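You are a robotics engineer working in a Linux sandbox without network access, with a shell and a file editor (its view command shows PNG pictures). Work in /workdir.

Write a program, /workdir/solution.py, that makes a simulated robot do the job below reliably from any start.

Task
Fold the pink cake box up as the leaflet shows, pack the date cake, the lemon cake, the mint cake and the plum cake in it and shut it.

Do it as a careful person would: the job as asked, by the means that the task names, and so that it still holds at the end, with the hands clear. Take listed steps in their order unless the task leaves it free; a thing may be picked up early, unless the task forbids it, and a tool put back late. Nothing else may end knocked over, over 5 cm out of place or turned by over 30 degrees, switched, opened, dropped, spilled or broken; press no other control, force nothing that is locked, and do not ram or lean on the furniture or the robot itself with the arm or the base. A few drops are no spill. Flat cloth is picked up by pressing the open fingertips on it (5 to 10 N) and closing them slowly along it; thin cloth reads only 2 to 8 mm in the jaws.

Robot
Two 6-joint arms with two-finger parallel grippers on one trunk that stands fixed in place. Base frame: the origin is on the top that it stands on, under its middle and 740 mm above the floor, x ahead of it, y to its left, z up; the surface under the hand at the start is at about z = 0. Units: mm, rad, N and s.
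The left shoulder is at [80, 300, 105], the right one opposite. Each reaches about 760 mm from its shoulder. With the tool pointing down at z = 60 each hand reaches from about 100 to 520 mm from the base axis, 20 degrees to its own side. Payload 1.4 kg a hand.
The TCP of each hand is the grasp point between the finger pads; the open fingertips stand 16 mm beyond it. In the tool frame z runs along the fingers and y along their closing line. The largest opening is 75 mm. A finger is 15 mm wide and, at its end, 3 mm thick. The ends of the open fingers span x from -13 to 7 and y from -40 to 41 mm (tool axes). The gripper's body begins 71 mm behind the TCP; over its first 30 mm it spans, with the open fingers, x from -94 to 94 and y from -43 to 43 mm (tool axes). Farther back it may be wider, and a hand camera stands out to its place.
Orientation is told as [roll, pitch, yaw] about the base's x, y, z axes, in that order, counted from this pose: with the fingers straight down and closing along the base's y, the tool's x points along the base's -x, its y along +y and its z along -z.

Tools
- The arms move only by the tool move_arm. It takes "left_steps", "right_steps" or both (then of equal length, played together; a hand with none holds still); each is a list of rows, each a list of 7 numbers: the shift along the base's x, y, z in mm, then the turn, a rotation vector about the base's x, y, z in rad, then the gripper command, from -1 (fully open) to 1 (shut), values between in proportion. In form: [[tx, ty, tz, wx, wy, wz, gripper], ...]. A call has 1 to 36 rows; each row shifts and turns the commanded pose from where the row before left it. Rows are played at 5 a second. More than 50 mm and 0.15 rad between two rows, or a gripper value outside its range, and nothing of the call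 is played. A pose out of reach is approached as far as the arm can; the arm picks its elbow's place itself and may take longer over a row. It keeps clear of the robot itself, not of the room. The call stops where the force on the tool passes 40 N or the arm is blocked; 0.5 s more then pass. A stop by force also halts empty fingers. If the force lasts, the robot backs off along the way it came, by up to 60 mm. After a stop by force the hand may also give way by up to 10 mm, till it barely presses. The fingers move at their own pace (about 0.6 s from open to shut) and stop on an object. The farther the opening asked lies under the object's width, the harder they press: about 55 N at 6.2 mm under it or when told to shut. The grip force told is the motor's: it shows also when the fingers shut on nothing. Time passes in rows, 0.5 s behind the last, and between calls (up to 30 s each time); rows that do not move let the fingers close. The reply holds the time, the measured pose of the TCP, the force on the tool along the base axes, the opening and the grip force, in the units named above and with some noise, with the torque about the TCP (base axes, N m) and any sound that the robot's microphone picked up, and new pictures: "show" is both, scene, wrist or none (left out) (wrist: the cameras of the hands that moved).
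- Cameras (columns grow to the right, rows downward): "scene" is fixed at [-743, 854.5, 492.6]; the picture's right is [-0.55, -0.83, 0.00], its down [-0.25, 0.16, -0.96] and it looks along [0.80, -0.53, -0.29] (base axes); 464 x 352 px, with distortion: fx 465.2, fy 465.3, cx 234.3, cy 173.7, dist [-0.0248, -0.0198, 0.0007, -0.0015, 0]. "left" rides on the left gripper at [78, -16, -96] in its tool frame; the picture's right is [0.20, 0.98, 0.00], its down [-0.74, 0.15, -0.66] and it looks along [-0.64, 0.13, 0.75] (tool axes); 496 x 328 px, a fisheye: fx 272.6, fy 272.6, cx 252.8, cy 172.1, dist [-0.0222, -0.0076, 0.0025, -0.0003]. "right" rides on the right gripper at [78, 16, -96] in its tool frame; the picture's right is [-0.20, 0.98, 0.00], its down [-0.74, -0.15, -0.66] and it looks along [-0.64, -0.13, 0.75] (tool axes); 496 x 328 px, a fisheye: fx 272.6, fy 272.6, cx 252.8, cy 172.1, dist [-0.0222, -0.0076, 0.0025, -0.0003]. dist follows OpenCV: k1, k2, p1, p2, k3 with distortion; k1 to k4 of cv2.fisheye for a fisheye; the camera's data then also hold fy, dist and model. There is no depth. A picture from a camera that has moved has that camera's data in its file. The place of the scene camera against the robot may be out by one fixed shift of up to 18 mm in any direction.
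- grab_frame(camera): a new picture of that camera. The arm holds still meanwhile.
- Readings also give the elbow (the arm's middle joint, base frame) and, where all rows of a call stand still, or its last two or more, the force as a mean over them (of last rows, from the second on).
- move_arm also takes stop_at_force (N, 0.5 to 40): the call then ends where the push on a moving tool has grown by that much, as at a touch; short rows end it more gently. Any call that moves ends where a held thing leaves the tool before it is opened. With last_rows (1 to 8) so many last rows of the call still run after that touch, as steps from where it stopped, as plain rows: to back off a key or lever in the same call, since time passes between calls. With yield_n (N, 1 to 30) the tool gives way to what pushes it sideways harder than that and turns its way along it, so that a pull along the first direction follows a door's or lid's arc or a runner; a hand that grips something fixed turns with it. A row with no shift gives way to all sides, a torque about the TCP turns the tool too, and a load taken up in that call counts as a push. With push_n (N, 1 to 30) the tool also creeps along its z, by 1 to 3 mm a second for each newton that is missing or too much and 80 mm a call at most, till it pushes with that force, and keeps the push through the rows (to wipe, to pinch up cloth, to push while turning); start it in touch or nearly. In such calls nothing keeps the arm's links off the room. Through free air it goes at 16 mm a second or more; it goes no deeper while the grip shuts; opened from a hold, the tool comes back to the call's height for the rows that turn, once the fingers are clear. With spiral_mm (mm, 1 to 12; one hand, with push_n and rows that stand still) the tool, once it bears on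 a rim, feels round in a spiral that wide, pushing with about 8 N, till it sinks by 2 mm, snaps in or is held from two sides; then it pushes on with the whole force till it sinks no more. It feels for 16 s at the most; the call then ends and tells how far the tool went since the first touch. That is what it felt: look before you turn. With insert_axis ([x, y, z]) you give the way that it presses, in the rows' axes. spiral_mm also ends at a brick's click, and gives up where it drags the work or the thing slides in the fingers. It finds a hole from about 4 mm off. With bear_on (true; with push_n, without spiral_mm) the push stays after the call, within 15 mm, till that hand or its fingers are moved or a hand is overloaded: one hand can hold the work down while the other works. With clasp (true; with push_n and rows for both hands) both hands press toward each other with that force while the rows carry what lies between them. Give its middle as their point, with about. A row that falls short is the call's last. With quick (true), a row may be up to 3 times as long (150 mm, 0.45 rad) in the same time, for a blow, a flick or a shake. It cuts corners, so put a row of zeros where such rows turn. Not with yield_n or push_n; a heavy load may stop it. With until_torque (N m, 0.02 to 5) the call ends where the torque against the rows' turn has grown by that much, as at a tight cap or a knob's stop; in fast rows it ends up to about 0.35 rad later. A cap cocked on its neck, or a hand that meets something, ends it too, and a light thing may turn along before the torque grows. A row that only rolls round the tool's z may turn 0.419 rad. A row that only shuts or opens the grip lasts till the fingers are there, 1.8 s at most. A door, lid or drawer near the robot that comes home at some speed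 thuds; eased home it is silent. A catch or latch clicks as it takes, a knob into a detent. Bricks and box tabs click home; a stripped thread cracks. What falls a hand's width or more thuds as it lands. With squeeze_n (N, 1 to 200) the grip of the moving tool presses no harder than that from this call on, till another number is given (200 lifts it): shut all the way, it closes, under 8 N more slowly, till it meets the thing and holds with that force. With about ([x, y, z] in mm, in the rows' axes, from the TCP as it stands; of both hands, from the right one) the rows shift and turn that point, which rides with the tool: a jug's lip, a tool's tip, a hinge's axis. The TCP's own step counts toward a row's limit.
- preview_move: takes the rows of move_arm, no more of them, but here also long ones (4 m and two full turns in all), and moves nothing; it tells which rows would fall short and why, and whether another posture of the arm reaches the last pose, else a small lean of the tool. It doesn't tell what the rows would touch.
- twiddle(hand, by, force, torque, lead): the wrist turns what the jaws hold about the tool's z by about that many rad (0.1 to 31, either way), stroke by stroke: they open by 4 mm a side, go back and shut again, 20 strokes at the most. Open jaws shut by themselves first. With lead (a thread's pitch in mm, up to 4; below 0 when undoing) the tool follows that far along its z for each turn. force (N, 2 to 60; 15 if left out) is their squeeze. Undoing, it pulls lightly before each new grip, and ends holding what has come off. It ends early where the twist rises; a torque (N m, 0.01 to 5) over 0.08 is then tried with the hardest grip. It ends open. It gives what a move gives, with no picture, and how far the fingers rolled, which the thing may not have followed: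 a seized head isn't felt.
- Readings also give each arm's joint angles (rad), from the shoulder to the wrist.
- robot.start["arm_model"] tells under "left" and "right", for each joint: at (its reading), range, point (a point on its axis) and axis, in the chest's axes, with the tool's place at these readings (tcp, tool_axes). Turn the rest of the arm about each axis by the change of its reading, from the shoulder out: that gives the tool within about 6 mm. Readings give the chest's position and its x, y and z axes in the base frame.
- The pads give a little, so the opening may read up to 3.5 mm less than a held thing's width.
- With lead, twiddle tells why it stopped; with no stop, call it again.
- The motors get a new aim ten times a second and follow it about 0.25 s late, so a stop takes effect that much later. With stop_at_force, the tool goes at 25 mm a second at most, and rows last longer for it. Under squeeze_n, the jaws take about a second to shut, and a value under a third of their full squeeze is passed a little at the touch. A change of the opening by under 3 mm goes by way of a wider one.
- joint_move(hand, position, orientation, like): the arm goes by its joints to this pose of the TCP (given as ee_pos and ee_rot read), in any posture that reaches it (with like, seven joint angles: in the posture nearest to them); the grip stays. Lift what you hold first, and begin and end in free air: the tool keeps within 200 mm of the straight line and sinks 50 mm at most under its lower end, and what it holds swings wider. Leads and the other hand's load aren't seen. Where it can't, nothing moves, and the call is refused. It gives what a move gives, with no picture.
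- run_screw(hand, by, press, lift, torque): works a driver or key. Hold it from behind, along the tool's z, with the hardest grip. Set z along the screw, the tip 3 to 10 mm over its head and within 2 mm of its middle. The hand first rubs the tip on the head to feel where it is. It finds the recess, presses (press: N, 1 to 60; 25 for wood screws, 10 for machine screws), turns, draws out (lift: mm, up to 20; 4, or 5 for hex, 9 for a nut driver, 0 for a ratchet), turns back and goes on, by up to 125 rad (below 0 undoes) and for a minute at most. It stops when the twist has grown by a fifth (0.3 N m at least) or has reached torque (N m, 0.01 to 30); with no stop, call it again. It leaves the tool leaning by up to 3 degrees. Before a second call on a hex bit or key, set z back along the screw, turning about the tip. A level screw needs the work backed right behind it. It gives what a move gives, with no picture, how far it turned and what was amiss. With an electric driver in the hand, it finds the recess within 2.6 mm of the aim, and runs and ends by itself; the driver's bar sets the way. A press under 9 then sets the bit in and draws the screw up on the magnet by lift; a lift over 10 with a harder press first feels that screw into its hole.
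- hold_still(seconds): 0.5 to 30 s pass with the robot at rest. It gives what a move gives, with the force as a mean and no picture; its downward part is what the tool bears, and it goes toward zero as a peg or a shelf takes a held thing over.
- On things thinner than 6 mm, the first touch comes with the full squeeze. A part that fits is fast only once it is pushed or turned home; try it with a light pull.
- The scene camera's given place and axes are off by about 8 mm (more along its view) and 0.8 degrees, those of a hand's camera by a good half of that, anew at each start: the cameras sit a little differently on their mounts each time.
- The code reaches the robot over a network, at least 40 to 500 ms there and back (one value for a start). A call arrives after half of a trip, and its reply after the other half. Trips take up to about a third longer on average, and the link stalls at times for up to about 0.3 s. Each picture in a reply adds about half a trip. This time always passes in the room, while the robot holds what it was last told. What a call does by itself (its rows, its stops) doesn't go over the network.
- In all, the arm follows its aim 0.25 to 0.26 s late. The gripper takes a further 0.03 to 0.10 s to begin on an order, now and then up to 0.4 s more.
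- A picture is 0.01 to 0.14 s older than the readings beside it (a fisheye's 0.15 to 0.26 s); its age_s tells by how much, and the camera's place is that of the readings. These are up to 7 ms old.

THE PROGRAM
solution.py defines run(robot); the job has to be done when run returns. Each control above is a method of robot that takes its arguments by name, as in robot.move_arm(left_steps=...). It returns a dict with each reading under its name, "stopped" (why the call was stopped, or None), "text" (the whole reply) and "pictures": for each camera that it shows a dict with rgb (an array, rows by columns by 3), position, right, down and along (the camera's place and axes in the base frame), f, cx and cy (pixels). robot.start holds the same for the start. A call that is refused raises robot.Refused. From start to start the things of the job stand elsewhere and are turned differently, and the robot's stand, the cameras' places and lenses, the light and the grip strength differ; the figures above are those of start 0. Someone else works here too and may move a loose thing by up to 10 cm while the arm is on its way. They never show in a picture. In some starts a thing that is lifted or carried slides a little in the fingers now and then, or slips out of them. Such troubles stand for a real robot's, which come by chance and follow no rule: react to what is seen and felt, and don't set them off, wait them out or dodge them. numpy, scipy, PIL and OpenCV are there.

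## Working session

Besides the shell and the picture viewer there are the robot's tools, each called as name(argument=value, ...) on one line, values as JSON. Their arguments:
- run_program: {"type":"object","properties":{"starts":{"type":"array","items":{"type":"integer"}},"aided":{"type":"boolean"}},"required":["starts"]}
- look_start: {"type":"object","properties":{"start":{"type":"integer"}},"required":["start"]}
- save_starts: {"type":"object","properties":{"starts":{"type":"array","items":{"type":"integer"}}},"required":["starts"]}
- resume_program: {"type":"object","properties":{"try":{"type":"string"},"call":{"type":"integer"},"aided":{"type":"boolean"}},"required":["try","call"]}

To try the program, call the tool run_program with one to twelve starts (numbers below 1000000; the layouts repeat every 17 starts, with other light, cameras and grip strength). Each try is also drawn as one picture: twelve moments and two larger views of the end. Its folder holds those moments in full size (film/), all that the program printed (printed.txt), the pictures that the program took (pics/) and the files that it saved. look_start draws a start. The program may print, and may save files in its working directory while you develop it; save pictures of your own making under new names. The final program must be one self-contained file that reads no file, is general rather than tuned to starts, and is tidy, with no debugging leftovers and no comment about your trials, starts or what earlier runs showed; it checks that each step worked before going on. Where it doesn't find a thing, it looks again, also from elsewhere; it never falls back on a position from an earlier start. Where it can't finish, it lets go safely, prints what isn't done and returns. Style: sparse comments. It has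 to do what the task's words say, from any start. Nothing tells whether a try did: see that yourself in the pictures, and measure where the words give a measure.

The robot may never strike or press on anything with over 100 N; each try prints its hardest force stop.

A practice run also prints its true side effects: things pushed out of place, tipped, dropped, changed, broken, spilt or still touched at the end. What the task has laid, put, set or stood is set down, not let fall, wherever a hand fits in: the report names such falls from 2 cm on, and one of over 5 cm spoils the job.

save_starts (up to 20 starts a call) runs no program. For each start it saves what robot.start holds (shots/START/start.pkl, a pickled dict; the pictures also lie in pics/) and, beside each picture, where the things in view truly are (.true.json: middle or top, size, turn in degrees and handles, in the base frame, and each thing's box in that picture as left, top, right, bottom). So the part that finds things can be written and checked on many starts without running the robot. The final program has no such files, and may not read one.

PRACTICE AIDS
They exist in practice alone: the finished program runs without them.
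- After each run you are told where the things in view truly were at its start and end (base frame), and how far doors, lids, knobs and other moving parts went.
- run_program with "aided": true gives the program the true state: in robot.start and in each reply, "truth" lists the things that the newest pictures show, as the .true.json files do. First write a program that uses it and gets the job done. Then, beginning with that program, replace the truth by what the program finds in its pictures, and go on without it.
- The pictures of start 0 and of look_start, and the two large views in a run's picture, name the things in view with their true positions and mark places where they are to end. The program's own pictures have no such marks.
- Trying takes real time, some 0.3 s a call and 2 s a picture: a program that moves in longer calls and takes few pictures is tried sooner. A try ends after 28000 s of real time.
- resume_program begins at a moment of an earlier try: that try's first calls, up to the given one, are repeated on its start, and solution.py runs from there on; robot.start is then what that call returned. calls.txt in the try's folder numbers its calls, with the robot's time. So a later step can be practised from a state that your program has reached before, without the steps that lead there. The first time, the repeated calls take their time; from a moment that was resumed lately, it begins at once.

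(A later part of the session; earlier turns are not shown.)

```bash
cd /workdir; cat src/arms.py src/dev.py src/t1.py src/t2.py; cat tools/b.sh
```

```text
TIP = vec(1.3, 0, 16)
WIDE = 75.0


class Trouble(Exception):
    """A step did not go as planned."""


class Slip(Trouble):
    """The jaws have lost what they held."""


class Barred(Trouble):
    """The robot has held an arm back from itself."""


class Blocked(Trouble):
    """An arm has fallen too far behind its command, though it touches nothing."""


class Stuck(Trouble):
    """There is no place for the box where the hands can do a task."""


class Way:
    """Waypoints of a fingertip (finger 1 or -1 along the tool's y, 0 for the middle), each with the force it is to exert."""

    def __init__(self, R=None, opening=0.0, finger=0, points=()):
        self.points, self.cost, self.style = list(points), 0.0, None
        self.last = self.points[-1] if self.points else dict(R=R, opening=opening, finger=finger, shut=False, speed=30.0)

    def __getitem__(self, part):
        return Way(points=self.points[part])

    def offered(self, style, cost=0.0):
        self.style, self.cost = style, cost
        return self

    def keys(self):
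        """The few waypoints that stand for all of them."""
        spots = np.array([np.r_[apply(tool_pose(w), -80 * Z), w['p'], 3 * w['force']] for w in self.points])
        chosen, gaps = [0], norm(spots - spots[0])
        while gaps.max() > 28:
            chosen.append(gaps.argmax())
            gaps = np.minimum(gaps, norm(spots - spots[chosen[-1]]))
        return Way(points=[self.points[i] for i in sorted(chosen)])

    def to(self, p=None, force=(0, 0, 0), **changes):
        self.last = dict(self.last, force=vec(*force), **changes)
        if p is not None:
            self.last['p'] = vec(*p)
        self.points.append(self.last)
        return self

    def placed(self, T, extra=0.0):
        R = T[:3, :3]
        return Way(points=[dict(w, p=apply(T, w['p']), R=R @ w['R'], force=R @ w['force'] + extra) for w in self.points])

    def poses(self):
        return np.array([tool_pose(w) for w in self.points])

    def openings(self):
        return np.array([w['opening'] for w in self.points])


def joined(*ways):
    return Way(points=[w for way in ways for w in way.points])


def tool_pose(w):
    return pose(w['p'] - w['R'] @ (TIP + Y * w['finger'] * w['opening'] / 2), w['R'])


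def waypoint(T, opening, finger=0):
    return Way(T[:3, :3], opening, finger).to(apply(T, TIP + Y * finger * opening / 2)).last


def row_between(A, B):
    return np.r_[B[:3, 3] - A[:3, 3], rotvec(B[:3, :3] @ A[:3, :3].T)]


class Arm:
    """One soft arm: keeps track of its commanded pose and leads it so that the fingertip goes where it should."""

    def __init__(self, robot, side, belief):
        self.robot, self.side, self.belief, self.reply = robot, side, belief, robot.start
        self.other, self.asked, self.view = None, self.opening, View(robot.start['pictures'][side])
        self.laden, self.clicks = False, 0
        self.seat = self.mount = inv(self.read) @ self.view.T
        self.forget()

    def forget(self):
        self.command, self.lead = self.read, np.zeros(6)
        self.at = waypoint(self.T, self.opening)

    @property
    def read(self):
        return read_pose(self.reply, self.side)

    def reckon(self, T):
        return inverse(self.side, T, RECKONED)[0]

    def bent(self, read):
        """The joint angles at a pose as read, with the bending that the motors do not sense."""
        q = self.reckon(read)
        return q + sag(self.side, q) - UNREAD_GIVE * (self.reckon(self.command) - q)

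    @property
    def q(self):
        return self.bent(self.read) + self.belief.offsets(self.side)

    @property
    def T(self):
        return forward(self.side, self.q)[0]

    @property
    def opening(self):
        return self.reply[self.side + '_opening']

    @property
    def force(self):
        return -vec(*self.reply[self.side + '_ft_force'])

    @property
    def miss(self):
        return self.tip(self.at['finger']) - self.at['p']

    def heard(self, reply):
        self.clicks += reply['text'].count('click')
        return reply

    def wait(self, seconds):
        self.heard(self.robot.hold_still(seconds=seconds))

    def tip(self, finger=0):
        return apply(self.T, TIP + Y * finger * self.opening / 2)

    def follow(self, way, **options):
        fine = []
        for index, w in enumerate(way.points):
            a = dict(waypoint(tool_pose(self.at), self.at['opening'], w['finger']), force=self.at['force'])
            turn = rotvec(w['R'] @ a['R'].T)
            n = int(max(norm(w['p'] - a['p']) / w['speed'], norm(turn) / 0.13, norm(w['force'] - a['force']) / 6,
                        abs(w['opening'] - a['opening']) / 20)) + 1
            s, drop = 0, max(a['p'][2] - w['p'][2], 1e-3)
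            while s < 0.999:
                gentle = max(3.5, 0.5 * (a['p'][2] - s * drop - 10))
                s = min(s + 1 / n, s + gentle / drop, 1)
                fine.append(dict(w, index=index, R=rot(s * turn) @ a['R'], **{k: a[k] + s * (w[k] - a[k]) for k in ('p', 'opening', 'force')}))
            self.at = w
        q = inverse(self.side, np.array([tool_pose(w) for w in fine]))[0]
        J = jacobian(self.side, q, np.array([w['p'] for w in fine]))[..., :3]
        load = dot(J, np.array([w['force'] for w in fine])[:, None]) / STIFFNESS
        try:
            self.play(q, load, [0 if w['shut'] else w['opening'] for w in fine], **options)
        finally:
            self.rest = way[fine[self.reached]['index']:]

    def settle(self):
        """Adds to the force until the fingertip stands where it should; returns what was added."""
        before = self.at['force']
        for _ in range(3):
            if norm(self.miss) < 2.5:
                break
            J = jacobian(self.side, self.q, self.at['p'])[:, :3]
            more = np.linalg.solve(J.T @ (J / STIFFNESS[:, None]), -self.miss)
            self.follow(Way(points=[dict(self.at, force=self.at['force'] + more * min(1, 4 / norm(more)))]))
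        return self.at['force'] - before

    def swing(self, postures, opening, **options):
        """Straight in joint space through the postures."""
        q = [inverse(self.side, tool_pose(self.at))[0], *postures]
        self.at = waypoint(forward(self.side, q[-1])[0], opening)
        self.play(np.array(q[1:]), np.zeros((len(postures), 6)), [opening] * len(postures), **options)
        self.regain()

    def play(self, postures, loads, openings, **options):
        rows, commands, ends = [], [self.command], []
        before, aim = self.q, self.reckon(self.command)
        for q, load, opening in zip(postures, loads, openings):
            self.lead = np.clip(self.lead + (q - before) * 3, -FRICTION_LAG, FRICTION_LAG)
            goal = q - self.belief.offsets(self.side) - sag(self.side, q) + (1 + UNREAD_GIVE) * load + self.lead
            goal = np.clip(goal, Q_LO + 0.01, Q_HI - 0.01)
            goal[1:4] += max(0.42 - goal[2], 0) * vec(-0.5, 1, -0.5)
            if self.laden or abs(opening - self.asked) > 3.3 or opening in (0, WIDE):
                self.asked = 0 if self.laden else opening
            n = 1
            while True:
                chain = [commands[-1], *forward(self.side, np.linspace(aim, goal, n + 1)[1:], RECKONED)[0]]
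                steps = np.array([row_between(A, B) for A, B in zip(chain, chain[1:])])
                excess = max(norm(steps[:, :3]).max() / 46, norm(steps[:, 3:]).max() / 0.147)
                if excess <= 1:
                    break
                n = max(n + 1, int(n * excess))
            rows += [[*map(float, step), float(np.clip(1 - 2 * self.asked / WIDE, -1, 1))] for step in steps]
            commands += chain[1:]
            before, aim, self.reached = q, goal, len(ends)
            ends.append(len(rows))
        for i in range(0, len(rows), 36):
            start = self.read
            self.reply = self.other.reply = self.heard(self.robot.move_arm(**{self.side + '_steps': rows[i:i + 36]}, **options))
            refusal = re.search(r'row (\d+): (the arm would meet[^;]*); short by ([\d.]+) mm', self.reply['text'])
            why = self.reply['stopped']
            if why:
                row = re.search(r'row (\d+)', why)
                self.reached = np.searchsorted(ends, i + int(row[1] if row else 1))
                self.forget()
                self.other.forget()
                raise (Slip if 'left the tool' in why else Blocked if 'blocked' in why and 'outside' not in why else Trouble)(f'the {self.side} arm was {why}')
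            if refusal:
                k, force = i + int(refusal[1]), self.at['force']
                self.forget()
                self.command = blend(commands[k], commands[k - 1], min(float(refusal[3]) / (norm(vec(*rows[k - 1][:3])) + 0.1), 1))
                self.at = dict(self.at, force=force)
                raise Barred(f'on the {self.side}, {refusal[2]}')
            self.track(commands[i], commands[min(i + 36, len(rows))], start)

    def track(self, first, last, start):
        """The robot may have dropped a loaded command before the call; the motors' torque tells."""
        wrench = np.r_[self.force, -1000 * vec(*self.reply[self.side + '_moment'])]
        q = self.reckon(self.read)
        felt = forward(self.side, q + jacobian(self.side, q) @ wrench / STIFFNESS, RECKONED)[0][:3, 3]
        dropped = pose(last[:3, 3] - first[:3, 3] + start[:3, 3], last[:3, :3] @ first[:3, :3].T @ start[:3, :3])
        self.command = dropped if norm(felt - last[:3, 3]) > 25 + norm(felt - dropped[:3, 3]) else last

    def regain(self):
        """In free air the readings tell where the command lies."""
        self.command = forward(self.side, self.reckon(self.read) + self.lead, RECKONED)[0]

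import pickle, glob, os, traceback
np.set_printoptions(precision=1, suppress=True, linewidth=170)
PARTS = {'right side': 'side+', 'left side': 'side-', 'right front ear': 'fear+', 'left front ear': 'fear-', 'right back ear': 'bear+', 'left back ear': 'bear-', 'front wall': 'front', 'wall top': 'top', 'inner wall': 'inner', 'back wall': 'back', 'lid': 'lid', 'right lid wing': 'wing+', 'left lid wing': 'wing-', 'lid flap': 'tuck'}

def xyh(B): return '(%.0f,%.0f,%.0f)' % (B[0, 3], B[1, 3], heading(B) / DEG)

class Spy:
    """wraps the robot: logs calls, keeps the truth"""
    def __init__(s, robot):
        s.robot = robot; s.start = robot.start
        if s.start.get('time', 1) > 0: s.start = dict(s.start if 'left_ee_pos' in s.start else robot.hold_still(seconds=0.5), pictures=pickle.load(open('/workdir/shots/1/start.pkl', 'rb'))['pictures'], truth=[])
        s.extra = int('left_ee_pos' not in robot.start); s.Refused = robot.Refused
        s.quiet = False; s.n = 0; s.log = []; s.known = {}; s.things = {}; s.B = None; s.marks = {}
        s.see(s.start)
    def __getattr__(s, name):
        def call(**kw):
            r = getattr(s.robot, name)(**kw); s.n += 1
            s.log.append(dict(r, n=s.n, call=name, kw=kw))
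            extra = [l for l in r['text'].split('\n') if not l.startswith(('right_', 'left_', 'chest', 'time', 'left joints', 'right joints', 'stops so far')) and 'picture' not in l.lower() and not l.startswith(('truth', 'truly'))]
            if extra and name != 'grab_frame': print('   #%d' % s.n, *[e.replace('; the commanded pose is now the measured one', '')[:200] for e in extra][:3])
            if r.get('pictures'): s.see(r)
            return r
        return call
    def see(s, r):
        o = []; s.fresh = set()
        for t in r.get('truth', []):
            s.things[t['name']] = t
            if t['name'] == 'pink cake box':
                B = flat(*t['centre'][:2], (t['yaw'] - 90) * DEG)
                if s.B is None or xyh(B) != xyh(s.B) or t.get('tilt'): o.insert(0, f"box {xyh(B)}" + (f" tilt {t['tilt']}" if t.get('tilt') else ''))
                s.B = B
            elif 'now' in t:
                k = PARTS.get(t['name'][14:], t['name'])
                if abs(t['now'] - s.known.get(k, 0)) > 0.9: o.append(f"{k}:{t['now']:.0f}")
                s.known[k] = t['now']; s.fresh.add(k)
        if o and not s.quiet: print('   #%d truth' % s.n, ', '.join(o))

class Dev(Job):
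    def __init__(s, robot):
        s.spy = Spy(robot)
        Job.__init__(s, s.spy)
        s.L, s.R = s.arms['left'], s.arms['right']
        globals()['D'] = s
    known = property(lambda s: s.spy.known)
    def peek(s, *cams):
        for c in cams: s.spy.grab_frame(camera=getattr(c, 'side', c))
    def snap(s, arm):
        s.spy.quiet = True; sight = Job.snap(s, arm); s.spy.quiet = False
        sight.entry = s.spy.log[-1]
        sight.entry['keep'] = dict(tag='', side=arm.side, q=sight.q, seat=arm.seat, mount=arm.mount, range=sight.range, view=sight.view.__dict__, offsets=s.belief.offsets(arm.side), things=dict(s.spy.things), known=dict(s.known), B=s.spy.B)
        return sight
    names = (); limit = 2000
    def see(s, arm, *names):
        s.names = names
        try: return Job.see(s, arm, *names)
        finally: s.names = ()
    def report(s, sight, share):
        b = s.belief; a = s.angles; names = s.names; T = s.spy.B
        if T is None: return print('   #%d see %s %.2f h%.1f' % (s.spy.n, sight.side[0], share, b.haze(sight, names)), xyh(s.B), *['%s %.0f~%.0f' % (k, a[k], b.doubt(k)) for k in names])
        D = inv(T) @ s.B
        print('   #%d see %s %.2f h%.1f' % (s.spy.n, sight.side[0], share, b.haze(sight, names)), xyh(T), 'd(%.0f,%.0f,%.1f)' % (*D[:2, 3], heading(D) / DEG),
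              *['%s %.0f(%+.0f~%.0f)' % (k, s.known.get(k, 0), a[k] - s.known.get(k, 0), b.doubt(k)) + '?' * (k not in s.spy.fresh) for k in NAMES[1:] if k in names or k in s.spy.fresh and abs(a[k] - s.known[k]) > 7])
    def arrange(s, task):
        t = time.process_time(); plan = Job.arrange(s, task); s.note('  plan ' + traceback.extract_stack()[-3].name + ' %.0fs' % (time.process_time() - t), plan); return plan
    def achieve(s, step, name):
        def logged(s, name):
            s.mark(s.spy.n)
            if s.L.reply['time'] > s.limit or s.rounds > 6: raise RuntimeError('dev limit')
            try: done = step(s, name)
            except Trouble as e: print('  TROUBLE #%d' % s.spy.n, str(e)[:90], [f.name for f in traceback.extract_tb(e.__traceback__)][1:]); raise
            print('DONE' if done else ' again', step.__name__, name, '#%d' % s.spy.n, 't%.0f cpu%.0f' % (s.L.reply['time'], time.process_time()), {k: round(v) for k, v in (s.known or s.angles).items() if abs(v) > 1.5 and not (k in TRAY and abs(v - 90) < 4)} if done else ''); return done
        Job.achieve(s, logged, name)
    def insist(s, arm, way, **o):
        Job.insist(s, arm, way, **o)
        parts = {'front': ('front', 'top', 'inner', 'fear+', 'fear-'), 'lid': ('back', 'lid', 'tuck')}.get(s.steps[0][2])
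        if parts and s.spy.B is not None:
            s.spy.quiet = True; s.peek(arm); s.spy.quiet = False
            print('   #%d ins' % s.spy.n, xyh(s.spy.B), *['%s %.0f' % (k, s.known.get(k, 0)) + '?' * (k not in s.spy.fresh) for k in parts], 'miss', (s.B[:3, :3].T @ arm.miss).round(), 'F', (s.B[:3, :3].T @ arm.force).round(), 'o%.0f' % arm.opening)
    def recover(s, name):
        try: Job.recover(s, name)
        except Trouble as e: print('  TROUBLE in recover #%d' % s.spy.n, str(e)[:90]); raise
    def note_cake(s, name, C, *a):
        t = s.spy.things.get(name + ' cake'); Job.note_cake(s, name, C, *a)
        print('   #%d cake' % s.spy.n, name, xyh(C), 'z%.0f' % C[2, 3], 'in' + xyh(s.packed[name]) if name in s.packed else '', *(['true', vec(*t['centre']) - 11 * Z, t['yaw'], t.get('tilt') or ''] if t else []))
    def find_board(s, guess):
        Job.find_board(s, guess); t = s.spy.things.get('cake board')
        print('  board #%d' % s.spy.n, 'guess', xyh(guess), 'seen', xyh(s.room.board), 'home', xyh(s.room.home), *(['true', t['centre'][:2], t['yaw']] if t else []))
    def carry(s, name, side, place, pick, drop):
        print('  carry', name, side, xyh(inv(s.B) @ place), 'tilt %.0f' % (np.arccos(-pick[2, 2]) / DEG)); Job.carry(s, name, side, place, pick, drop)
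    def note(s, tag, plan):
        print(tag, xyh(plan.B), plan.side, *['z%s x%s' % (v[:3, 2], v[:3, 0]) if isinstance(v, np.ndarray) and v.ndim == 2 else '%.0f' % v if isinstance(v, float) else v for v in (plan.way.style if isinstance(plan.way.style, tuple) else [plan.way.style])], round(plan.score), '' if plan.hold is None else plan.hold.style if isinstance(plan.hold, Way) else 'hold %s' % apply(inv(plan.B) @ plan.hold, TIP)[:2].round())
    def mark(s, tag):
        own = {k: v for k, v in s.__dict__.items() if k not in ('robot', 'spy', 'arms', 'L', 'R', 'holding', 'belief', 'steps')}
        s.spy.marks[tag] = pickle.dumps(dict(n=s.spy.n, known=dict(s.known), things=dict(s.spy.things), B=s.spy.B, holding=s.holding and s.holding.side, belief=s.belief.__dict__, own=dict(own, room={k: v for k, v in s.room.__dict__.items() if k != 'belief'}), left=len(s.steps),
                                arms={h: {k: v for k, v in a.__dict__.items() if k not in ('robot', 'other', 'belief', 'view', 'rest')} for h, a in s.arms.items()}))
    def resume(s, run, tag):
        m = pickle.loads(pickle.load(open(f'/workdir/runs/{run}/marks.pkl', 'rb'))[tag])
        s.spy.n, s.spy.known, s.spy.things, s.spy.B = m['n'] + s.spy.extra, m['known'], m['things'], m['B']
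        s.belief.__dict__.update(m['belief']); s.steps = s.steps[-m['left']:]
        for h, a in s.arms.items(): a.__dict__.update(m['arms'][h])
        s.__dict__.update(m['own']); s.room = Room.__new__(Room); s.room.__dict__.update(m['own']['room'], belief=s.belief); s.holding = m['holding'] and s.arms[m['holding']]
    def rep(s, arm, H, tag=''):
        w = arm.at; p = apply(inv(H), arm.tip(w['finger']))
        print('   #%d' % s.spy.n, tag, 'tip', p, 'err', p - apply(inv(H), w['p']), 'F', (H[:3, :3].T @ arm.force).round(), 'o', arm.opening, 'g', arm.reply[arm.side + '_grip_force'])
    def stepwise(s, arm, way, H, cuts=None, cams=None):
        cuts = range(1, len(way.points)) if cuts is None else cuts
        for i, j in zip([0, *cuts], [*cuts, None]):
            s.insist(arm, way[i:j].placed(H))
            s.rep(arm, H); s.peek(*(cams or [arm]))

_update, _stir = Belief.update, Belief.stir
def _logged_update(b, sight):
    prior = pickle.dumps(b.__dict__); share = _update(b, sight)
    if b is D.belief and hasattr(sight, 'entry'):
        sight.entry['keep'].update(prior=prior, post=pickle.dumps(b.__dict__), share=share, names=D.names); D.report(sight, share)
    return share
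def _logged_stir(b, shift, B=None, creases=0.0):
    if B is not None and shift: print('  slide', xyh(b.box(b.x)[0]), '->', xyh(B))
    _stir(b, shift, B, creases)
Belief.update, Belief.stir = _logged_update, _logged_stir

_plan_push = plan_push
def plan_push(room, side, cost):
    t = time.process_time(); way, goal = _plan_push(room, side, cost); k, n = way.style; R = room.board[:3, :3]
    print('  push', xyh(room.board), '->', xyh(goal), 'at', (R @ CONTACTS[k])[:2].round(), 'n', (R @ NORMALS[k])[:2], 'f', (R @ PUSHES[k])[:2], n, 'tilt %.0f' % (np.arccos(-way.points[0]['R'][2, 2]) / DEG), 'cost %.0f>%.0f' % (cost(room.board), cost(goal)), '%.0fs' % (time.process_time() - t))
    return way, goal

def run(robot):
    d = Dev(robot)
    try: main(d)
    except Exception: print('END', traceback.format_exc()[-700:])
    finally:
        pickle.dump(d.spy.log, open('log.pkl', 'wb')); pickle.dump(d.spy.marks, open('marks.pkl', 'wb')); print(' ' * 3000)

def main(d):
    d.survey()
    print('survey', xyh(d.room.leaflet), xyh(d.room.board), [(t['centre'][:2], t['yaw']) for k, t in d.spy.things.items() if k in ('cake box leaflet', 'cake board')])
    d.work()
    print('END all done')

def main(d):
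    d.survey()
    print('survey', xyh(d.room.leaflet), xyh(d.room.board), [(t['centre'][:2], t['yaw']) for k, t in d.spy.things.items() if k in ('cake box leaflet', 'cake board')], FOOT['left'].round())
    if d.room.board[0, 3] > 715 and d.room.board[1, 3] > 0:
        d.steps = [s for s in d.steps if s[1] in (Job.pack, Job.restore)]
    d.work()
    print('END all done')
#!/bin/bash
cd /workdir; cat $(for f in $(cat src/LIB) dev "$@"; do echo src/$f.py; done) > solution.py; python3 -m py_compile solution.py
```

```bash
cd /workdir; cat src/hands.py src/plan.py
```

```text
class Hands:
    """Both arms at the table: getting about, holding the box down and sliding it to where a task can be done."""

    def __init__(self, robot):
        self.robot, self.rng = robot, np.random.default_rng(0)
        self.belief = Belief({side: inverse(side, read_pose(robot.start, side), RECKONED)[0] for side in SIGN})
        self.arms = {side: Arm(robot, side, self.belief) for side in SIGN}
        for side, arm in self.arms.items():
            arm.other = self.arms[OTHER[side]]
        self.room = self.holding = None
        self.setbacks = 0

    @property
    def B(self):
        return self.belief.box(self.belief.x)[0]

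    @property
    def angles(self):
        return self.belief.box(self.belief.x)[1]

    def sight(self, arm, q, view=None):
        balls = np.vstack([np.c_[spheres(arm.other.side, arm.other.q, arm.other.opening), RADII], STAND_BALLS])
        balls[:, :3] = apply(inv(forward(arm.side, q + self.belief.offsets(arm.side))[0] @ arm.seat), balls[:, :3])
        return Sight(view or arm.view, arm.side, q, arm.seat, arm.opening, balls)

    def snap(self, arm):
        time.sleep(0.5)
        arm.view = View(arm.heard(self.robot.grab_frame(camera=arm.side))['pictures'][arm.side])
        return self.sight(arm, arm.bent(arm.view.T @ inv(arm.mount)))

    def outlooks(self, arm, target, heights=(65, 190)):
        """Free postures in which the hand's camera sees the target past the fingers, the nearest first."""
        spots = self.rng.uniform((-280, -280, heights[0]), (280, 280, heights[1]), (150, 40, 3)) + target * (1, 1, 0)
        T = np.concatenate([pointing(arm.side, p, *self.rng.uniform((-20, -30, -105), (45, 30, 105))) for p in spots])
        q, reach = inverse(arm.side, T)
        C = T @ arm.seat
        u, v = arm.view.pixels(dot(np.swapaxes(C[:, :3, :3], 1, 2), (target - C[:, :3, 3])[:, None])).T
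        q = q[(reach > 0.1) & (np.abs(u / arm.view.w - 0.5) < 0.3) & (np.abs(v / arm.view.h - 0.25) < 0.13)]
        q = q[self.clearance(arm.side, q, arm.opening) > 25]
        return q[np.argsort(norm((q - arm.q) * JOINT_SWEEP))]

    def look_at(self, arm, target, heights=(65, 190)):
        """Brings a camera over a point, with no panel in between."""
        q = self.outlooks(arm, target, heights)[:150]
        if not len(q):
            raise Trouble(f'the {arm.side} hand finds no place to look from')
        rays = (forward(arm.side, q)[0] @ arm.seat)[:, :3, 3] - target
        line = apply(inv(self.B), target + np.linspace(0.1, 1, 25)[:, None, None] * rays)
        hidden = from_panels(line, self.angles, raised_panels(self.angles)).min(0) < 12
        cost = 500 * hidden + 2 * norm(rays[:, :2]) + norm(rays) + norm((q - arm.q) * JOINT_SWEEP) / 3
        self.travel(arm, q[cost.argmin()], WIDE)

    def see(self, arm, *names):
        """Looks until the box's place and the named creases are known; returns whether the hand had to move for it."""
        for attempt in range(6):
            sight = self.snap(arm)
            if self.belief.update(sight) < FOUND:
                self.belief.stir(min(6 * 2.5 ** attempt, 40), creases=3 * attempt)
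                if attempt:
                    places = seeds(self.B[:3, 3], 140, 20, heading(self.B) / DEG + np.arange(-36, 37, 12))
                    self.belief.suspect(locate('box', [sight], self.belief, places, (15, 15, 0, 0.1))[0])
            elif self.belief.haze(sight, names) < 1 + attempt / 3:
                self.belief.suspects.clear()
                return attempt > 0
            name = max(names, key=self.belief.doubt, default='base')
            postures = self.outlooks(arm, apply(self.B @ panel_frames(self.angles)[name], vec(*np.mean(PANELS[name][3], 0), 0)))[:30]
            if len(postures):
                cost = [self.belief.promise(self.sight(arm, q - self.belief.offsets(arm.side)), names) for q in postures]
                self.travel(arm, postures[np.argmin(cost + norm((postures - arm.q) * JOINT_SWEEP) / 1500)], arm.at['opening'])
        raise Trouble('the box is not seen plainly')

    def gaps(self, side, q, opening, avoid=None):
        P, other = spheres(side, q, opening), self.arms[OTHER[side]]
        P[..., :FINGERS, 2] -= 10 * self.arms[side].laden
        avoid = spheres(other.side, other.q, other.opening) if avoid is None else avoid
        box = (from_panels(apply(inv(self.B), P), self.angles, raised_panels(self.angles)) - RADII).min(-1)
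        tucked = norm((P[..., :-10, :] - FOOT[side])[..., :2]).min(-1) - 20
        return np.stack([*self.room.gaps(P), np.minimum(box + 5, 99), tucked, between_arms(P, avoid)], -1)

    def clearance(self, side, q, opening, avoid=None):
        return self.gaps(side, q, opening, avoid).min(-1)

    def travel(self, arm, goal, opening):
        def gaps(q):
            return np.concatenate([self.gaps(arm.side, q, max(opening, arm.opening)), *(norm((q - bar) * JOINT_SWEEP)[..., None] / 6 for bar in barred)], -1)

        barred, press = [], Way(points=[arm.other.at])
        for attempt in range(5):
            route, lack = find_route(gaps, arm.q, goal, self.rng)
            try:
                if lack < 6 + 3 * attempt:
                    return arm.swing(route[1:], opening)
            except (Barred, Blocked) as error:
                if isinstance(error, Barred):
                    arm.regain()
                elif self.holding is arm.other:
                    arm.other.follow(press)
                if norm((goal - arm.q) * JOINT_SWEEP) < 30:
                    return
                barred.append(arm.q)
                with suppress(Barred, Blocked):
                    arm.swing([route[from_segment(arm.q, route[:-1], route[1:]).argmin()]], opening)
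        raise Trouble(f'the {arm.side} arm finds no free route')

    def approach(self, arm, way):
        w = way.points[0]
        q = inverse(arm.side, tool_pose(w))[0]
        if norm((q - arm.q) * JOINT_SWEEP) > 20:
            self.travel(arm, q, 0 if w['shut'] else w['opening'])

    def park(self, arm, avoid=None):
        spots = [FOOT[arm.side] + (r * np.cos(az), r * np.sin(az), z) for az in np.arange(-2.2, 2.3, 0.2) for r in (170, 240, 330) for z in (-15, 30)]
        q, reach = inverse(arm.side, np.concatenate([pointing(arm.side, np.array(spots), 10, 0, roll) for roll in (0, 80, -80)]))
        q = q[reach > 0.05]
        worth = 20 * np.minimum(self.clearance(arm.side, q, arm.opening, avoid), 45) - norm((q - arm.q) * JOINT_SWEEP)
        self.travel(arm, q[worth.argmax()], arm.at['opening'])

    def clear_for(self, side, way):
        """Takes the other arm out of the way."""
        arm = self.arms[OTHER[side]]
        q = np.vstack([inverse(side, way.keys().poses())[0], self.arms[side].q])
        avoid = spheres(side, np.vstack([q, (q[0] + q[-1]) / 2]), WIDE)
        if between_arms(spheres(arm.side, arm.q, arm.opening), avoid) < 40:
            self.park(arm, avoid)

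    def retreat(self, arm, opening, height=63):
        """Takes the load off a hand and draws it up, slanting away from whatever is near."""
        tip, start = arm.tip(arm.at['finger']), Way(points=[arm.at])
        slants = [slant + more * Z for more in (0, 45) for slant in (0 * Z, *(20 * ring(8)), *(45 * ring(8)))]
        ways = [start[:].to(force=0.7 * arm.at['force'] * Z).to().to(opening=opening, shut=False).to(tip + slant + max(height - tip[2], 10) * Z, speed=30)[1:] for slant in slants]
        q, reach = inverse(arm.side, np.array([way.poses()[-1] for way in ways]))
        worth = np.minimum(np.minimum(self.clearance(arm.side, q, opening), 200 * reach), 25) - norm(np.array(slants)) / 5
        for k in np.argsort(-worth)[:4]:
            try:
                return arm.follow(ways[k])
            except Trouble:
                ways = [way[-1:] for way in ways]

    def insist(self, arm, way, **options):
        """Follows a way to its end, although card that yields in the jaws counts as lost and stops both arms."""
        press = Way(points=[arm.other.at])
        for _ in range(8):
            try:
                return arm.follow(way, **options)
            except Slip:
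                way = arm.rest
                if self.holding:
                    arm.other.follow(press)

    def let_go(self):
        if self.holding:
            arm, self.holding = self.holding, None
            self.retreat(arm, 0)

    def hold(self, arm, T, press):
        tip = apply(T, TIP)
        way = Way(T[:3, :3]).to(tip + 60 * Z).to(tip + 8 * Z).to(tip, -2 * Z).to(force=press * Z).to(force=self.B[:3, :3] @ press)
        self.clear_for(arm.side, way)
        self.approach(arm, way)
        self.holding = arm
        try:
            arm.follow(way)
        except Barred:
            if arm.force[2] > 0.8 * press[2]:
                raise

    def arrive(self, arm, way):
        """Goes to where a way in the box's frame begins and looks; returns whether the box still lies where it did."""
        B = self.B
        self.approach(arm, way.placed(B))
        self.belief.stir(3)
        strayed = self.see(arm)
        if apart(B, self.B, 150) < 22:
            if strayed:
                self.approach(arm, way.placed(self.B))
            return True

    def arrange(self, task):
        """A plan for the task; the box is first slid to another place if it cannot be done where it lies."""
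        self.let_go()
        for way in task.ways:
            way.cost += self.rng.uniform(0, 2 * min(self.setbacks, 4))
        for attempt in range(5):
            plan = plan_at(self.room, self.B, task)
            if plan.score >= 9 + 4 * min(self.setbacks, 2) - 4 * attempt:
                return plan
            better = plan_elsewhere(self.room, self.B, task, self.rng, self.angles)
            if better.score > plan.score + 3:
                move = plan_slide(self.room, self.B, better.B, self.angles)
                arm = self.arms[move.side]
                self.clear_for(arm.side, move.way)
                way = move.way.placed(inv(self.B))
                if self.arrive(arm, way):
                    arm.follow(way.placed(self.B))
                    self.belief.stir(9, move.B, 2)
                    self.see(arm)
            elif plan.way:
                return plan
        raise Stuck('no place was found where both hands reach the box')

    def begin(self, task):
        """Brings both hands into place for a task; returns the working arm and the style of its way."""
        for _ in range(4):
            plan = self.arrange(task)
            arm = self.arms[plan.side]
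            if plan.hold is None:
                self.clear_for(plan.side, plan.way.placed(self.B))
            else:
                self.hold(arm.other, plan.hold, task.press)
            if self.arrive(arm, plan.way):
                return arm, plan.way.style
        raise Trouble('the box does not stay in place')


class Task:
    """A piece of work on the box: ways for the working hand to choose from, and spots where the other may hold it down."""

    def __init__(self, ways, states, spots=None, press=(0, 0, -12), spot_costs=0.0):
        self.ways, self.states, self.spots, self.press, self.spot_costs = ways, states, spots, vec(*press), spot_costs
        self.helpers, self.sides, self.keep_free = [], SIGN, []
        self.points = np.unique(np.vstack([rim_points(angles) for angles in states]), axis=0)

    def room_at(self, room, B):
        p = apply(B, self.points[self.points[:, 2] > 20])
        return np.min([room.for_box(B, self.points), *(norm(p - ball[:3]).min(-1, initial=np.inf) - ball[3] for ball in self.keep_free)], 0)


def ease(room, side, T, openings, forces, at_cakes=False):
    """How well (mm) an arm gets through rows of poses while it exerts the forces; its spheres, as they stand and as commanded."""
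    q, reach = inverse(side, T)
    margin, P = 200 * reach.min(-1), np.zeros(T.shape[:-2] + (2, len(RADII), 3))
    ok = margin > 0
    if ok.any():
        q, T = q[ok], T[ok]
        tips = T[..., :3, 3] + T[..., :3, :3] @ TIP
        J = jacobian(side, q, tips)[..., :3]
        bend = dot(J, np.broadcast_to(forces, ok.shape + tips.shape[1:])[ok][..., None, :]) / STIFFNESS
        real, commanded = spheres(side, q, openings), spheres(side, q + (1 + UNREAD_GIVE) * bend - room.belief.offsets(side), openings)
        P[ok] = np.stack([real, commanded], -3)
        spare = np.minimum(q + bend - Q_LO, Q_HI - q - bend).min(-1)
        margin[ok] = np.min([200 * reach[ok], 200 * spare + 15, 300 * (0.44 - np.hypot(bend[..., 1:4].sum(-1), bend[..., 4])),
                             3 * (98 - norm((J * bend[..., None]).sum(-2))), *room.gaps(real, True)[:-1 if at_cakes else None],
                             (from_body(commanded[..., :-10, :]) - RADII[:-10]).min(-1) - 3,
                             np.where(tips[..., 2] < 10, 25 - room.beyond(tips, room.table), np.inf)], (0, -1))
    return margin, P


def way_ease(room, side, B, way, at_cakes=False):
    keys = way.keys()
    forces = np.array([w['force'] for w in keys.points])
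    return ease(room, side, B[..., None, :, :] @ keys.poses(), keys.openings(), forces @ np.swapaxes(B[..., :3, :3], -1, -2), at_cakes)


def pointing(side, p, tilt, sway=0, roll=0):
    """Tool poses with the fingertip at points p, tilted away from the arm's foot and swayed sideways (degrees)."""
    out = p - FOOT[side]
    T = flat(0, 0, np.arctan2(out[..., 1], out[..., 0]))
    turns = Rotation.from_euler('YXZ', np.stack(np.broadcast_arrays(-tilt, sway, roll), -1), degrees=True)
    T[..., :3, :3], T[..., :3, 3] = T[..., :3, :3] @ turns.as_matrix() @ DOWN, p
    return T @ pose(-TIP)


HOLDS = [(tilt, sway, roll) for tilt in (14, 27, 38, 0, -12) for sway in (0, 20, -20) for roll in (0, 80, -80)]
ENOUGH = 25.0


def best_hold(room, side, B, task, other):
    """The best pose in which an arm holds the box down beside the other arm's spheres."""
    T = np.concatenate([pointing(side, apply(B, task.spots), *hold) for hold in HOLDS])
    above = pose(60 * Z) @ T
    margin, P = ease(room, side, np.stack([T, above], 1), 0, vec(B[:3, :3] @ task.press, 0 * Z))
    ok = margin > 0
    if not ok.any():
        return margin.max(), None
    T, P, lifted, margin = T[ok], P[ok, 0], P[ok, 1, 0], margin[ok]
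    margin = np.min([margin, between_arms(P, other).min(-1), between_arms(lifted, other[0, 0])], 0)
    local = apply(inv(B), P[:, 0])
    for angles in task.states:
        margin = np.minimum(margin, (from_panels(local, angles, raised_panels(angles)) - RADII).min(-1) + 8)
    awkward = np.concatenate([np.full(len(task.spots), ((tilt - 10) / 10) ** 2 + abs(sway) / 7 + abs(roll) / 50) + task.spot_costs
                              for tilt, sway, roll in HOLDS])[ok]
    best = np.argmax(np.minimum(margin, ENOUGH) - awkward)
    return margin[best], T[best]


def best_help(room, side, B, ways, other):
    """The best of the ways in which an arm may lend a hand beside the other arm's spheres."""
    margin, P = ease(room, side, B @ np.array([way.poses() for way in ways]), 55, 0 * Z)
    ok = margin > 0
    margin[ok] = np.minimum(margin[ok], between_arms(P[ok, :, 0], other[:, 0]).min(-1) + 5)
    best = np.argmax(np.minimum(margin, ENOUGH) - np.array([way.cost for way in ways]) + 100 * (margin > 0) + 100 * ok)
    return margin[best], ways[best]


def options(room, B, task):
    """For each place of the box, the scores of all (side, way) pairs."""
    clear = task.room_at(room, B) + 8
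    scores = np.full((len(B), 2, len(task.ways)), -np.inf)
    for i, side in enumerate(SIGN):
        limit = clear
        if task.spots is not None:
            far = norm((apply(B, task.spots) - FOOT[OTHER[side]])[..., :2])
            limit = np.minimum(clear, np.minimum(610 - far, far - 140).max(-1))
        ok = (limit > 0) & (side in task.sides)
        for k, way in enumerate(task.ways):
            scores[ok, i, k] = np.minimum(np.minimum(way_ease(room, side, B[ok], way)[0], limit[ok]), ENOUGH) - way.cost
    return scores


class Plan:
    def __init__(self, score=-np.inf, B=None, side=None, way=None, hold=None):
        self.score, self.B, self.side, self.way, self.hold = score, B, side, way, hold


def plan_at(room, B, task, scores=None, floor=-10.0, tries=8):
    scores = options(room, B[None], task)[0] if scores is None else scores
    best = Plan()
    for index in np.argsort(-scores, None)[:tries]:
        score, side, way = scores.flat[index], list(SIGN)[index // len(task.ways)], task.ways[index % len(task.ways)]
        if score <= max(best.score, floor, -way.cost):
            continue
        hold = None
        if task.spots is not None:
            worker = way_ease(room, side, B[None], way)[1][0]
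            margin, hold = best_help(room, OTHER[side], B, task.helpers, worker) if task.helpers else best_hold(room, OTHER[side], B, task, worker)
            score = min(score, margin - way.cost) if margin > 0 else -np.inf
        if score > best.score:
            best = Plan(score, B, side, way, hold)
    return best


def places_near(B, rng, turning, n=6000):
    """Other places for the box, the nearest first, and the effort to get there."""
    shift = rng.normal(size=(n, 3)) * (1, 1, 0.006 * turning) * rng.uniform(15, 130, (n, 1))
    effort = norm(shift[:, :2]) + 200 * np.abs(shift[:, 2])
    shift, pivot = shift[np.argsort(effort)], pose(-80 * X)
    return B @ pivot @ flat(*shift.T) @ inv(pivot), np.sort(effort)


def plan_elsewhere(room, B, task, rng, angles):
    places, effort = places_near(B, rng, max(angles['side+'], angles['side-']) > 55)
    ok = np.concatenate([task.room_at(room, some) for some in np.array_split(places, 20)]) > 0
    places, toll = places[ok], effort[ok] / 25
    best, worth = Plan(), -np.inf
    for i in range(0, len(places), 120):
        if worth > ENOUGH - 3 - toll[i] - i * max(len(task.ways), 60) / 2400:
            break
        scores = options(room, places[i:i + 120], task)
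        hopes = scores.max((1, 2)) - toll[i:i + 120]
        for k in np.argsort(-hopes)[:5]:
            if hopes[k] > worth and plan_slide(room, B, places[i + k], angles).way:
                plan = plan_at(room, places[i + k], task, scores[k], worth + toll[i + k], 3)
                if plan.score - toll[i + k] > worth:
                    best, worth = plan, plan.score - toll[i + k]
    return best


def slide_path(B0, B1, spot):
    a, b, turn = apply(B0, spot), apply(B1, spot), wrap(heading(B1) - heading(B0))
    s = np.linspace(0, 1, int(norm(b - a) / 25 + abs(turn) / 0.12) + 2)
    return flat(*(a + s[:, None] * (b - a)).T[:2], heading(B0) + s * turn) @ pose(-spot * (1, 1, 0))


DRAG = 10.0


def drag_holds(B, side, angles):
    """Tool poses in the box's frame from which it can be slid: jaws on a raised side, or else fingertips on a flat panel."""
    grips = [pose(crease(name, along)[:3, 3] + (33 if angles['back'] > 15 else 27) * Z, crease(name)[:3, :3] @ lean(t, flip, pitch)) @ pose(-TIP)
             for name in ('side+', 'side-') if angles[name] > 55
             for along, (t, pitch), flip in product((0, -35, 35), ((4, 0), (4, -20), (4, 20), (4, -38)), (0, 1))]
    if grips:
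        return np.array(grips), True
    spots = apply(B, [(x, y, CARD) for x in (40, 0, -40, -180, -216, -255) for y in (0, 35, -35)])
    return inv(B) @ np.concatenate([pointing(side, spots, tilt) for tilt in (14, 27, 0)]), False


def plan_slide(room, B0, B1, angles):
    """An arm and its way to slide the box from one place to another."""
    path, best, wide = slide_path(B0, B1, -40 * X), Plan(), 34 if angles['back'] > 15 else 50
    clear = room.for_box(path, rim_points(angles))
    if clear.min() < min(clear[0], 4) - 2:
        return best
    for side in SIGN:
        local, gripped = drag_holds(path[len(path) // 2], side, angles)
        T = np.concatenate([path @ local[:, None], pose(60 * Z) @ path[[0, -1]] @ local[:, None]], 1)
        margin, P = ease(room, side, T, wide, -DRAG * Z * (not gripped))
        others = [name for name in raised_panels(angles) if not (gripped and ('side' in name or 'ear' in name and angles[name] < 20))]
        margin = np.minimum(margin, (from_panels(apply(inv(B0), P[:, 0, 0]), angles, others) - RADII).min(-1) + 4)
        scores = np.minimum(margin, ENOUGH) - 10 * (1 + local[:, 2, 2])
        k = scores.argmax()
        if margin[k] > 3 and scores[k] > best.score:
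            tips = T[k, :-2, :3, 3] + T[k, :-2, :3, :3] @ TIP
            way = Way(T[k, 0, :3, :3], wide).to(tips[0] + 60 * Z).to(tips[0] + 15 * Z)
            if gripped:
                way.to(tips[0], speed=10).to(opening=12).to(opening=3, shut=True).to().to()
                for tip, R in zip(tips, T[k, :, :3, :3]):
                    way.to(tip + 2 * Z, R=R, speed=12)
                way.to(tips[-1]).to().to(opening=wide, shut=False).to()
            else:
                pull = 0.6 * DRAG * unit(tips[-1] - tips[0])
                way.to(tips[0], -DRAG * Z, speed=6)
                for tip, R in zip(tips[1:], T[k, 1:, :3, :3]):
                    way.to(tip, pull - DRAG * Z, R=R, speed=12)
                way.to(force=pull - DRAG * Z).to(force=-DRAG * Z).to()
            best = Plan(scores[k], B1, side, way.to(tips[-1] + 60 * Z, speed=30))
    return best


def find_route(gaps, start, goal, rng):
    """Postures that lead from start to goal in straight joint moves, as clear of things as can be."""
    def judge(routes):
        s = np.linspace(0, 1, 11)[:, None]
        q = routes[:, :-1, None] + s * (routes[:, 1:, None] - routes[:, :-1, None])
        q = q.reshape(len(routes), -1, 6)
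        away = [norm((q - end) * JOINT_SWEEP)[..., None] for end in (start, goal)]
        need = np.minimum(np.minimum(ends[0] + 0.12 * away[0], ends[1] + 0.12 * away[1]) - 3, ENOUGH)
        return np.maximum(need - gaps(q), 0).max((1, 2)), norm(np.diff(routes, axis=1) * JOINT_SWEEP).sum(-1)

    ends = gaps(np.array([start, goal]))
    best = np.linspace(start, goal, 5)
    lack = judge(best[None])[0][0]
    if lack <= 0:
        return best[[0, -1]], 0
    for spread in 0.25, 0.6, 0.9, 0.4, 0.25, 0.15, 0.08, 0.05:
        noise = rng.normal(size=(70, 5, 6)) * rng.uniform(0, 1, (70, 5, 1)) + rng.normal(size=(70, 1, 6))
        noise[0] = noise[:, 0] = noise[:, -1] = 0
        routes = best + noise * spread * rng.uniform(0.2, 1, (70, 1, 1)) * (0.5, 0.8, 0.8, 0.8, 0.4, 0.5)
        routes[:, 1:-1] = np.clip(routes[:, 1:-1], ROUTE_LO, ROUTE_HI)
        lacks, lengths = judge(routes)
        k = np.argmin(60 * lacks + lengths)
        best, lack = routes[k], lacks[k]
    return best, lack


JOINT_SWEEP = vec(350, 350, 350, 220, 160, 70)
ROUTE_LO, ROUTE_HI = vec(-2.4, -0.9, 0.55, -0.6, 0.6, -2.0), vec(2.4, 1.6, 2.9, 1.5, 2.55, 2.0)
```

```bash
cd /workdir; ls -d runs/11[0-9]_* runs/12[0-3]_* | tr '\n' ' '; for r in runs/112_* runs/113_* runs/116_*; do echo == $r; grep -v '^ *$' $r/printed.txt | grep -i -E "board|drag|draw" | head -12 | cut -c1-170; done 2>/dev/null | head -90
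```

```text
runs/110_start0 runs/110_start1 runs/110_start5 runs/110_start7 runs/111_start16 runs/111_start5 runs/112_start15 runs/113_start0 runs/114_start15 runs/115_start15 runs/116_start15 runs/117_start1 runs/117_start11 runs/117_start15 runs/117_start16 runs/117_start2 runs/117_start20 runs/117_start5 runs/117_start9 runs/118_start14 runs/118_start15 runs/118_start16 runs/118_start2 runs/118_start20 runs/118_start32 runs/118_start33 runs/118_start5 runs/119_start10 runs/119_start12 runs/119_start13 runs/119_start15 runs/119_start16 runs/119_start2 runs/119_start20 runs/119_start4 runs/119_start5 runs/119_start6 runs/119_start8 runs/119_start9 runs/120_start0 runs/120_start1 runs/120_start11 runs/120_start12 runs/120_start14 runs/120_start15 runs/120_start16 runs/120_start2 runs/120_start4 runs/120_start7 runs/120_start8 runs/120_start9 runs/122_start0 runs/122_start10 runs/122_start12 runs/122_start13 runs/122_start14 runs/122_start16 runs/122_start2 runs/122_start20 runs/122_start32 runs/122_start33 runs/122_start4 runs/122_start5 runs/123_start15 runs/123_start16 == runs/112_start15
board r 610.1420554641485 36
== runs/113_start0
board r 472.39650126060263 10
== runs/116_start15
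board r 641.8525093340545 40
```

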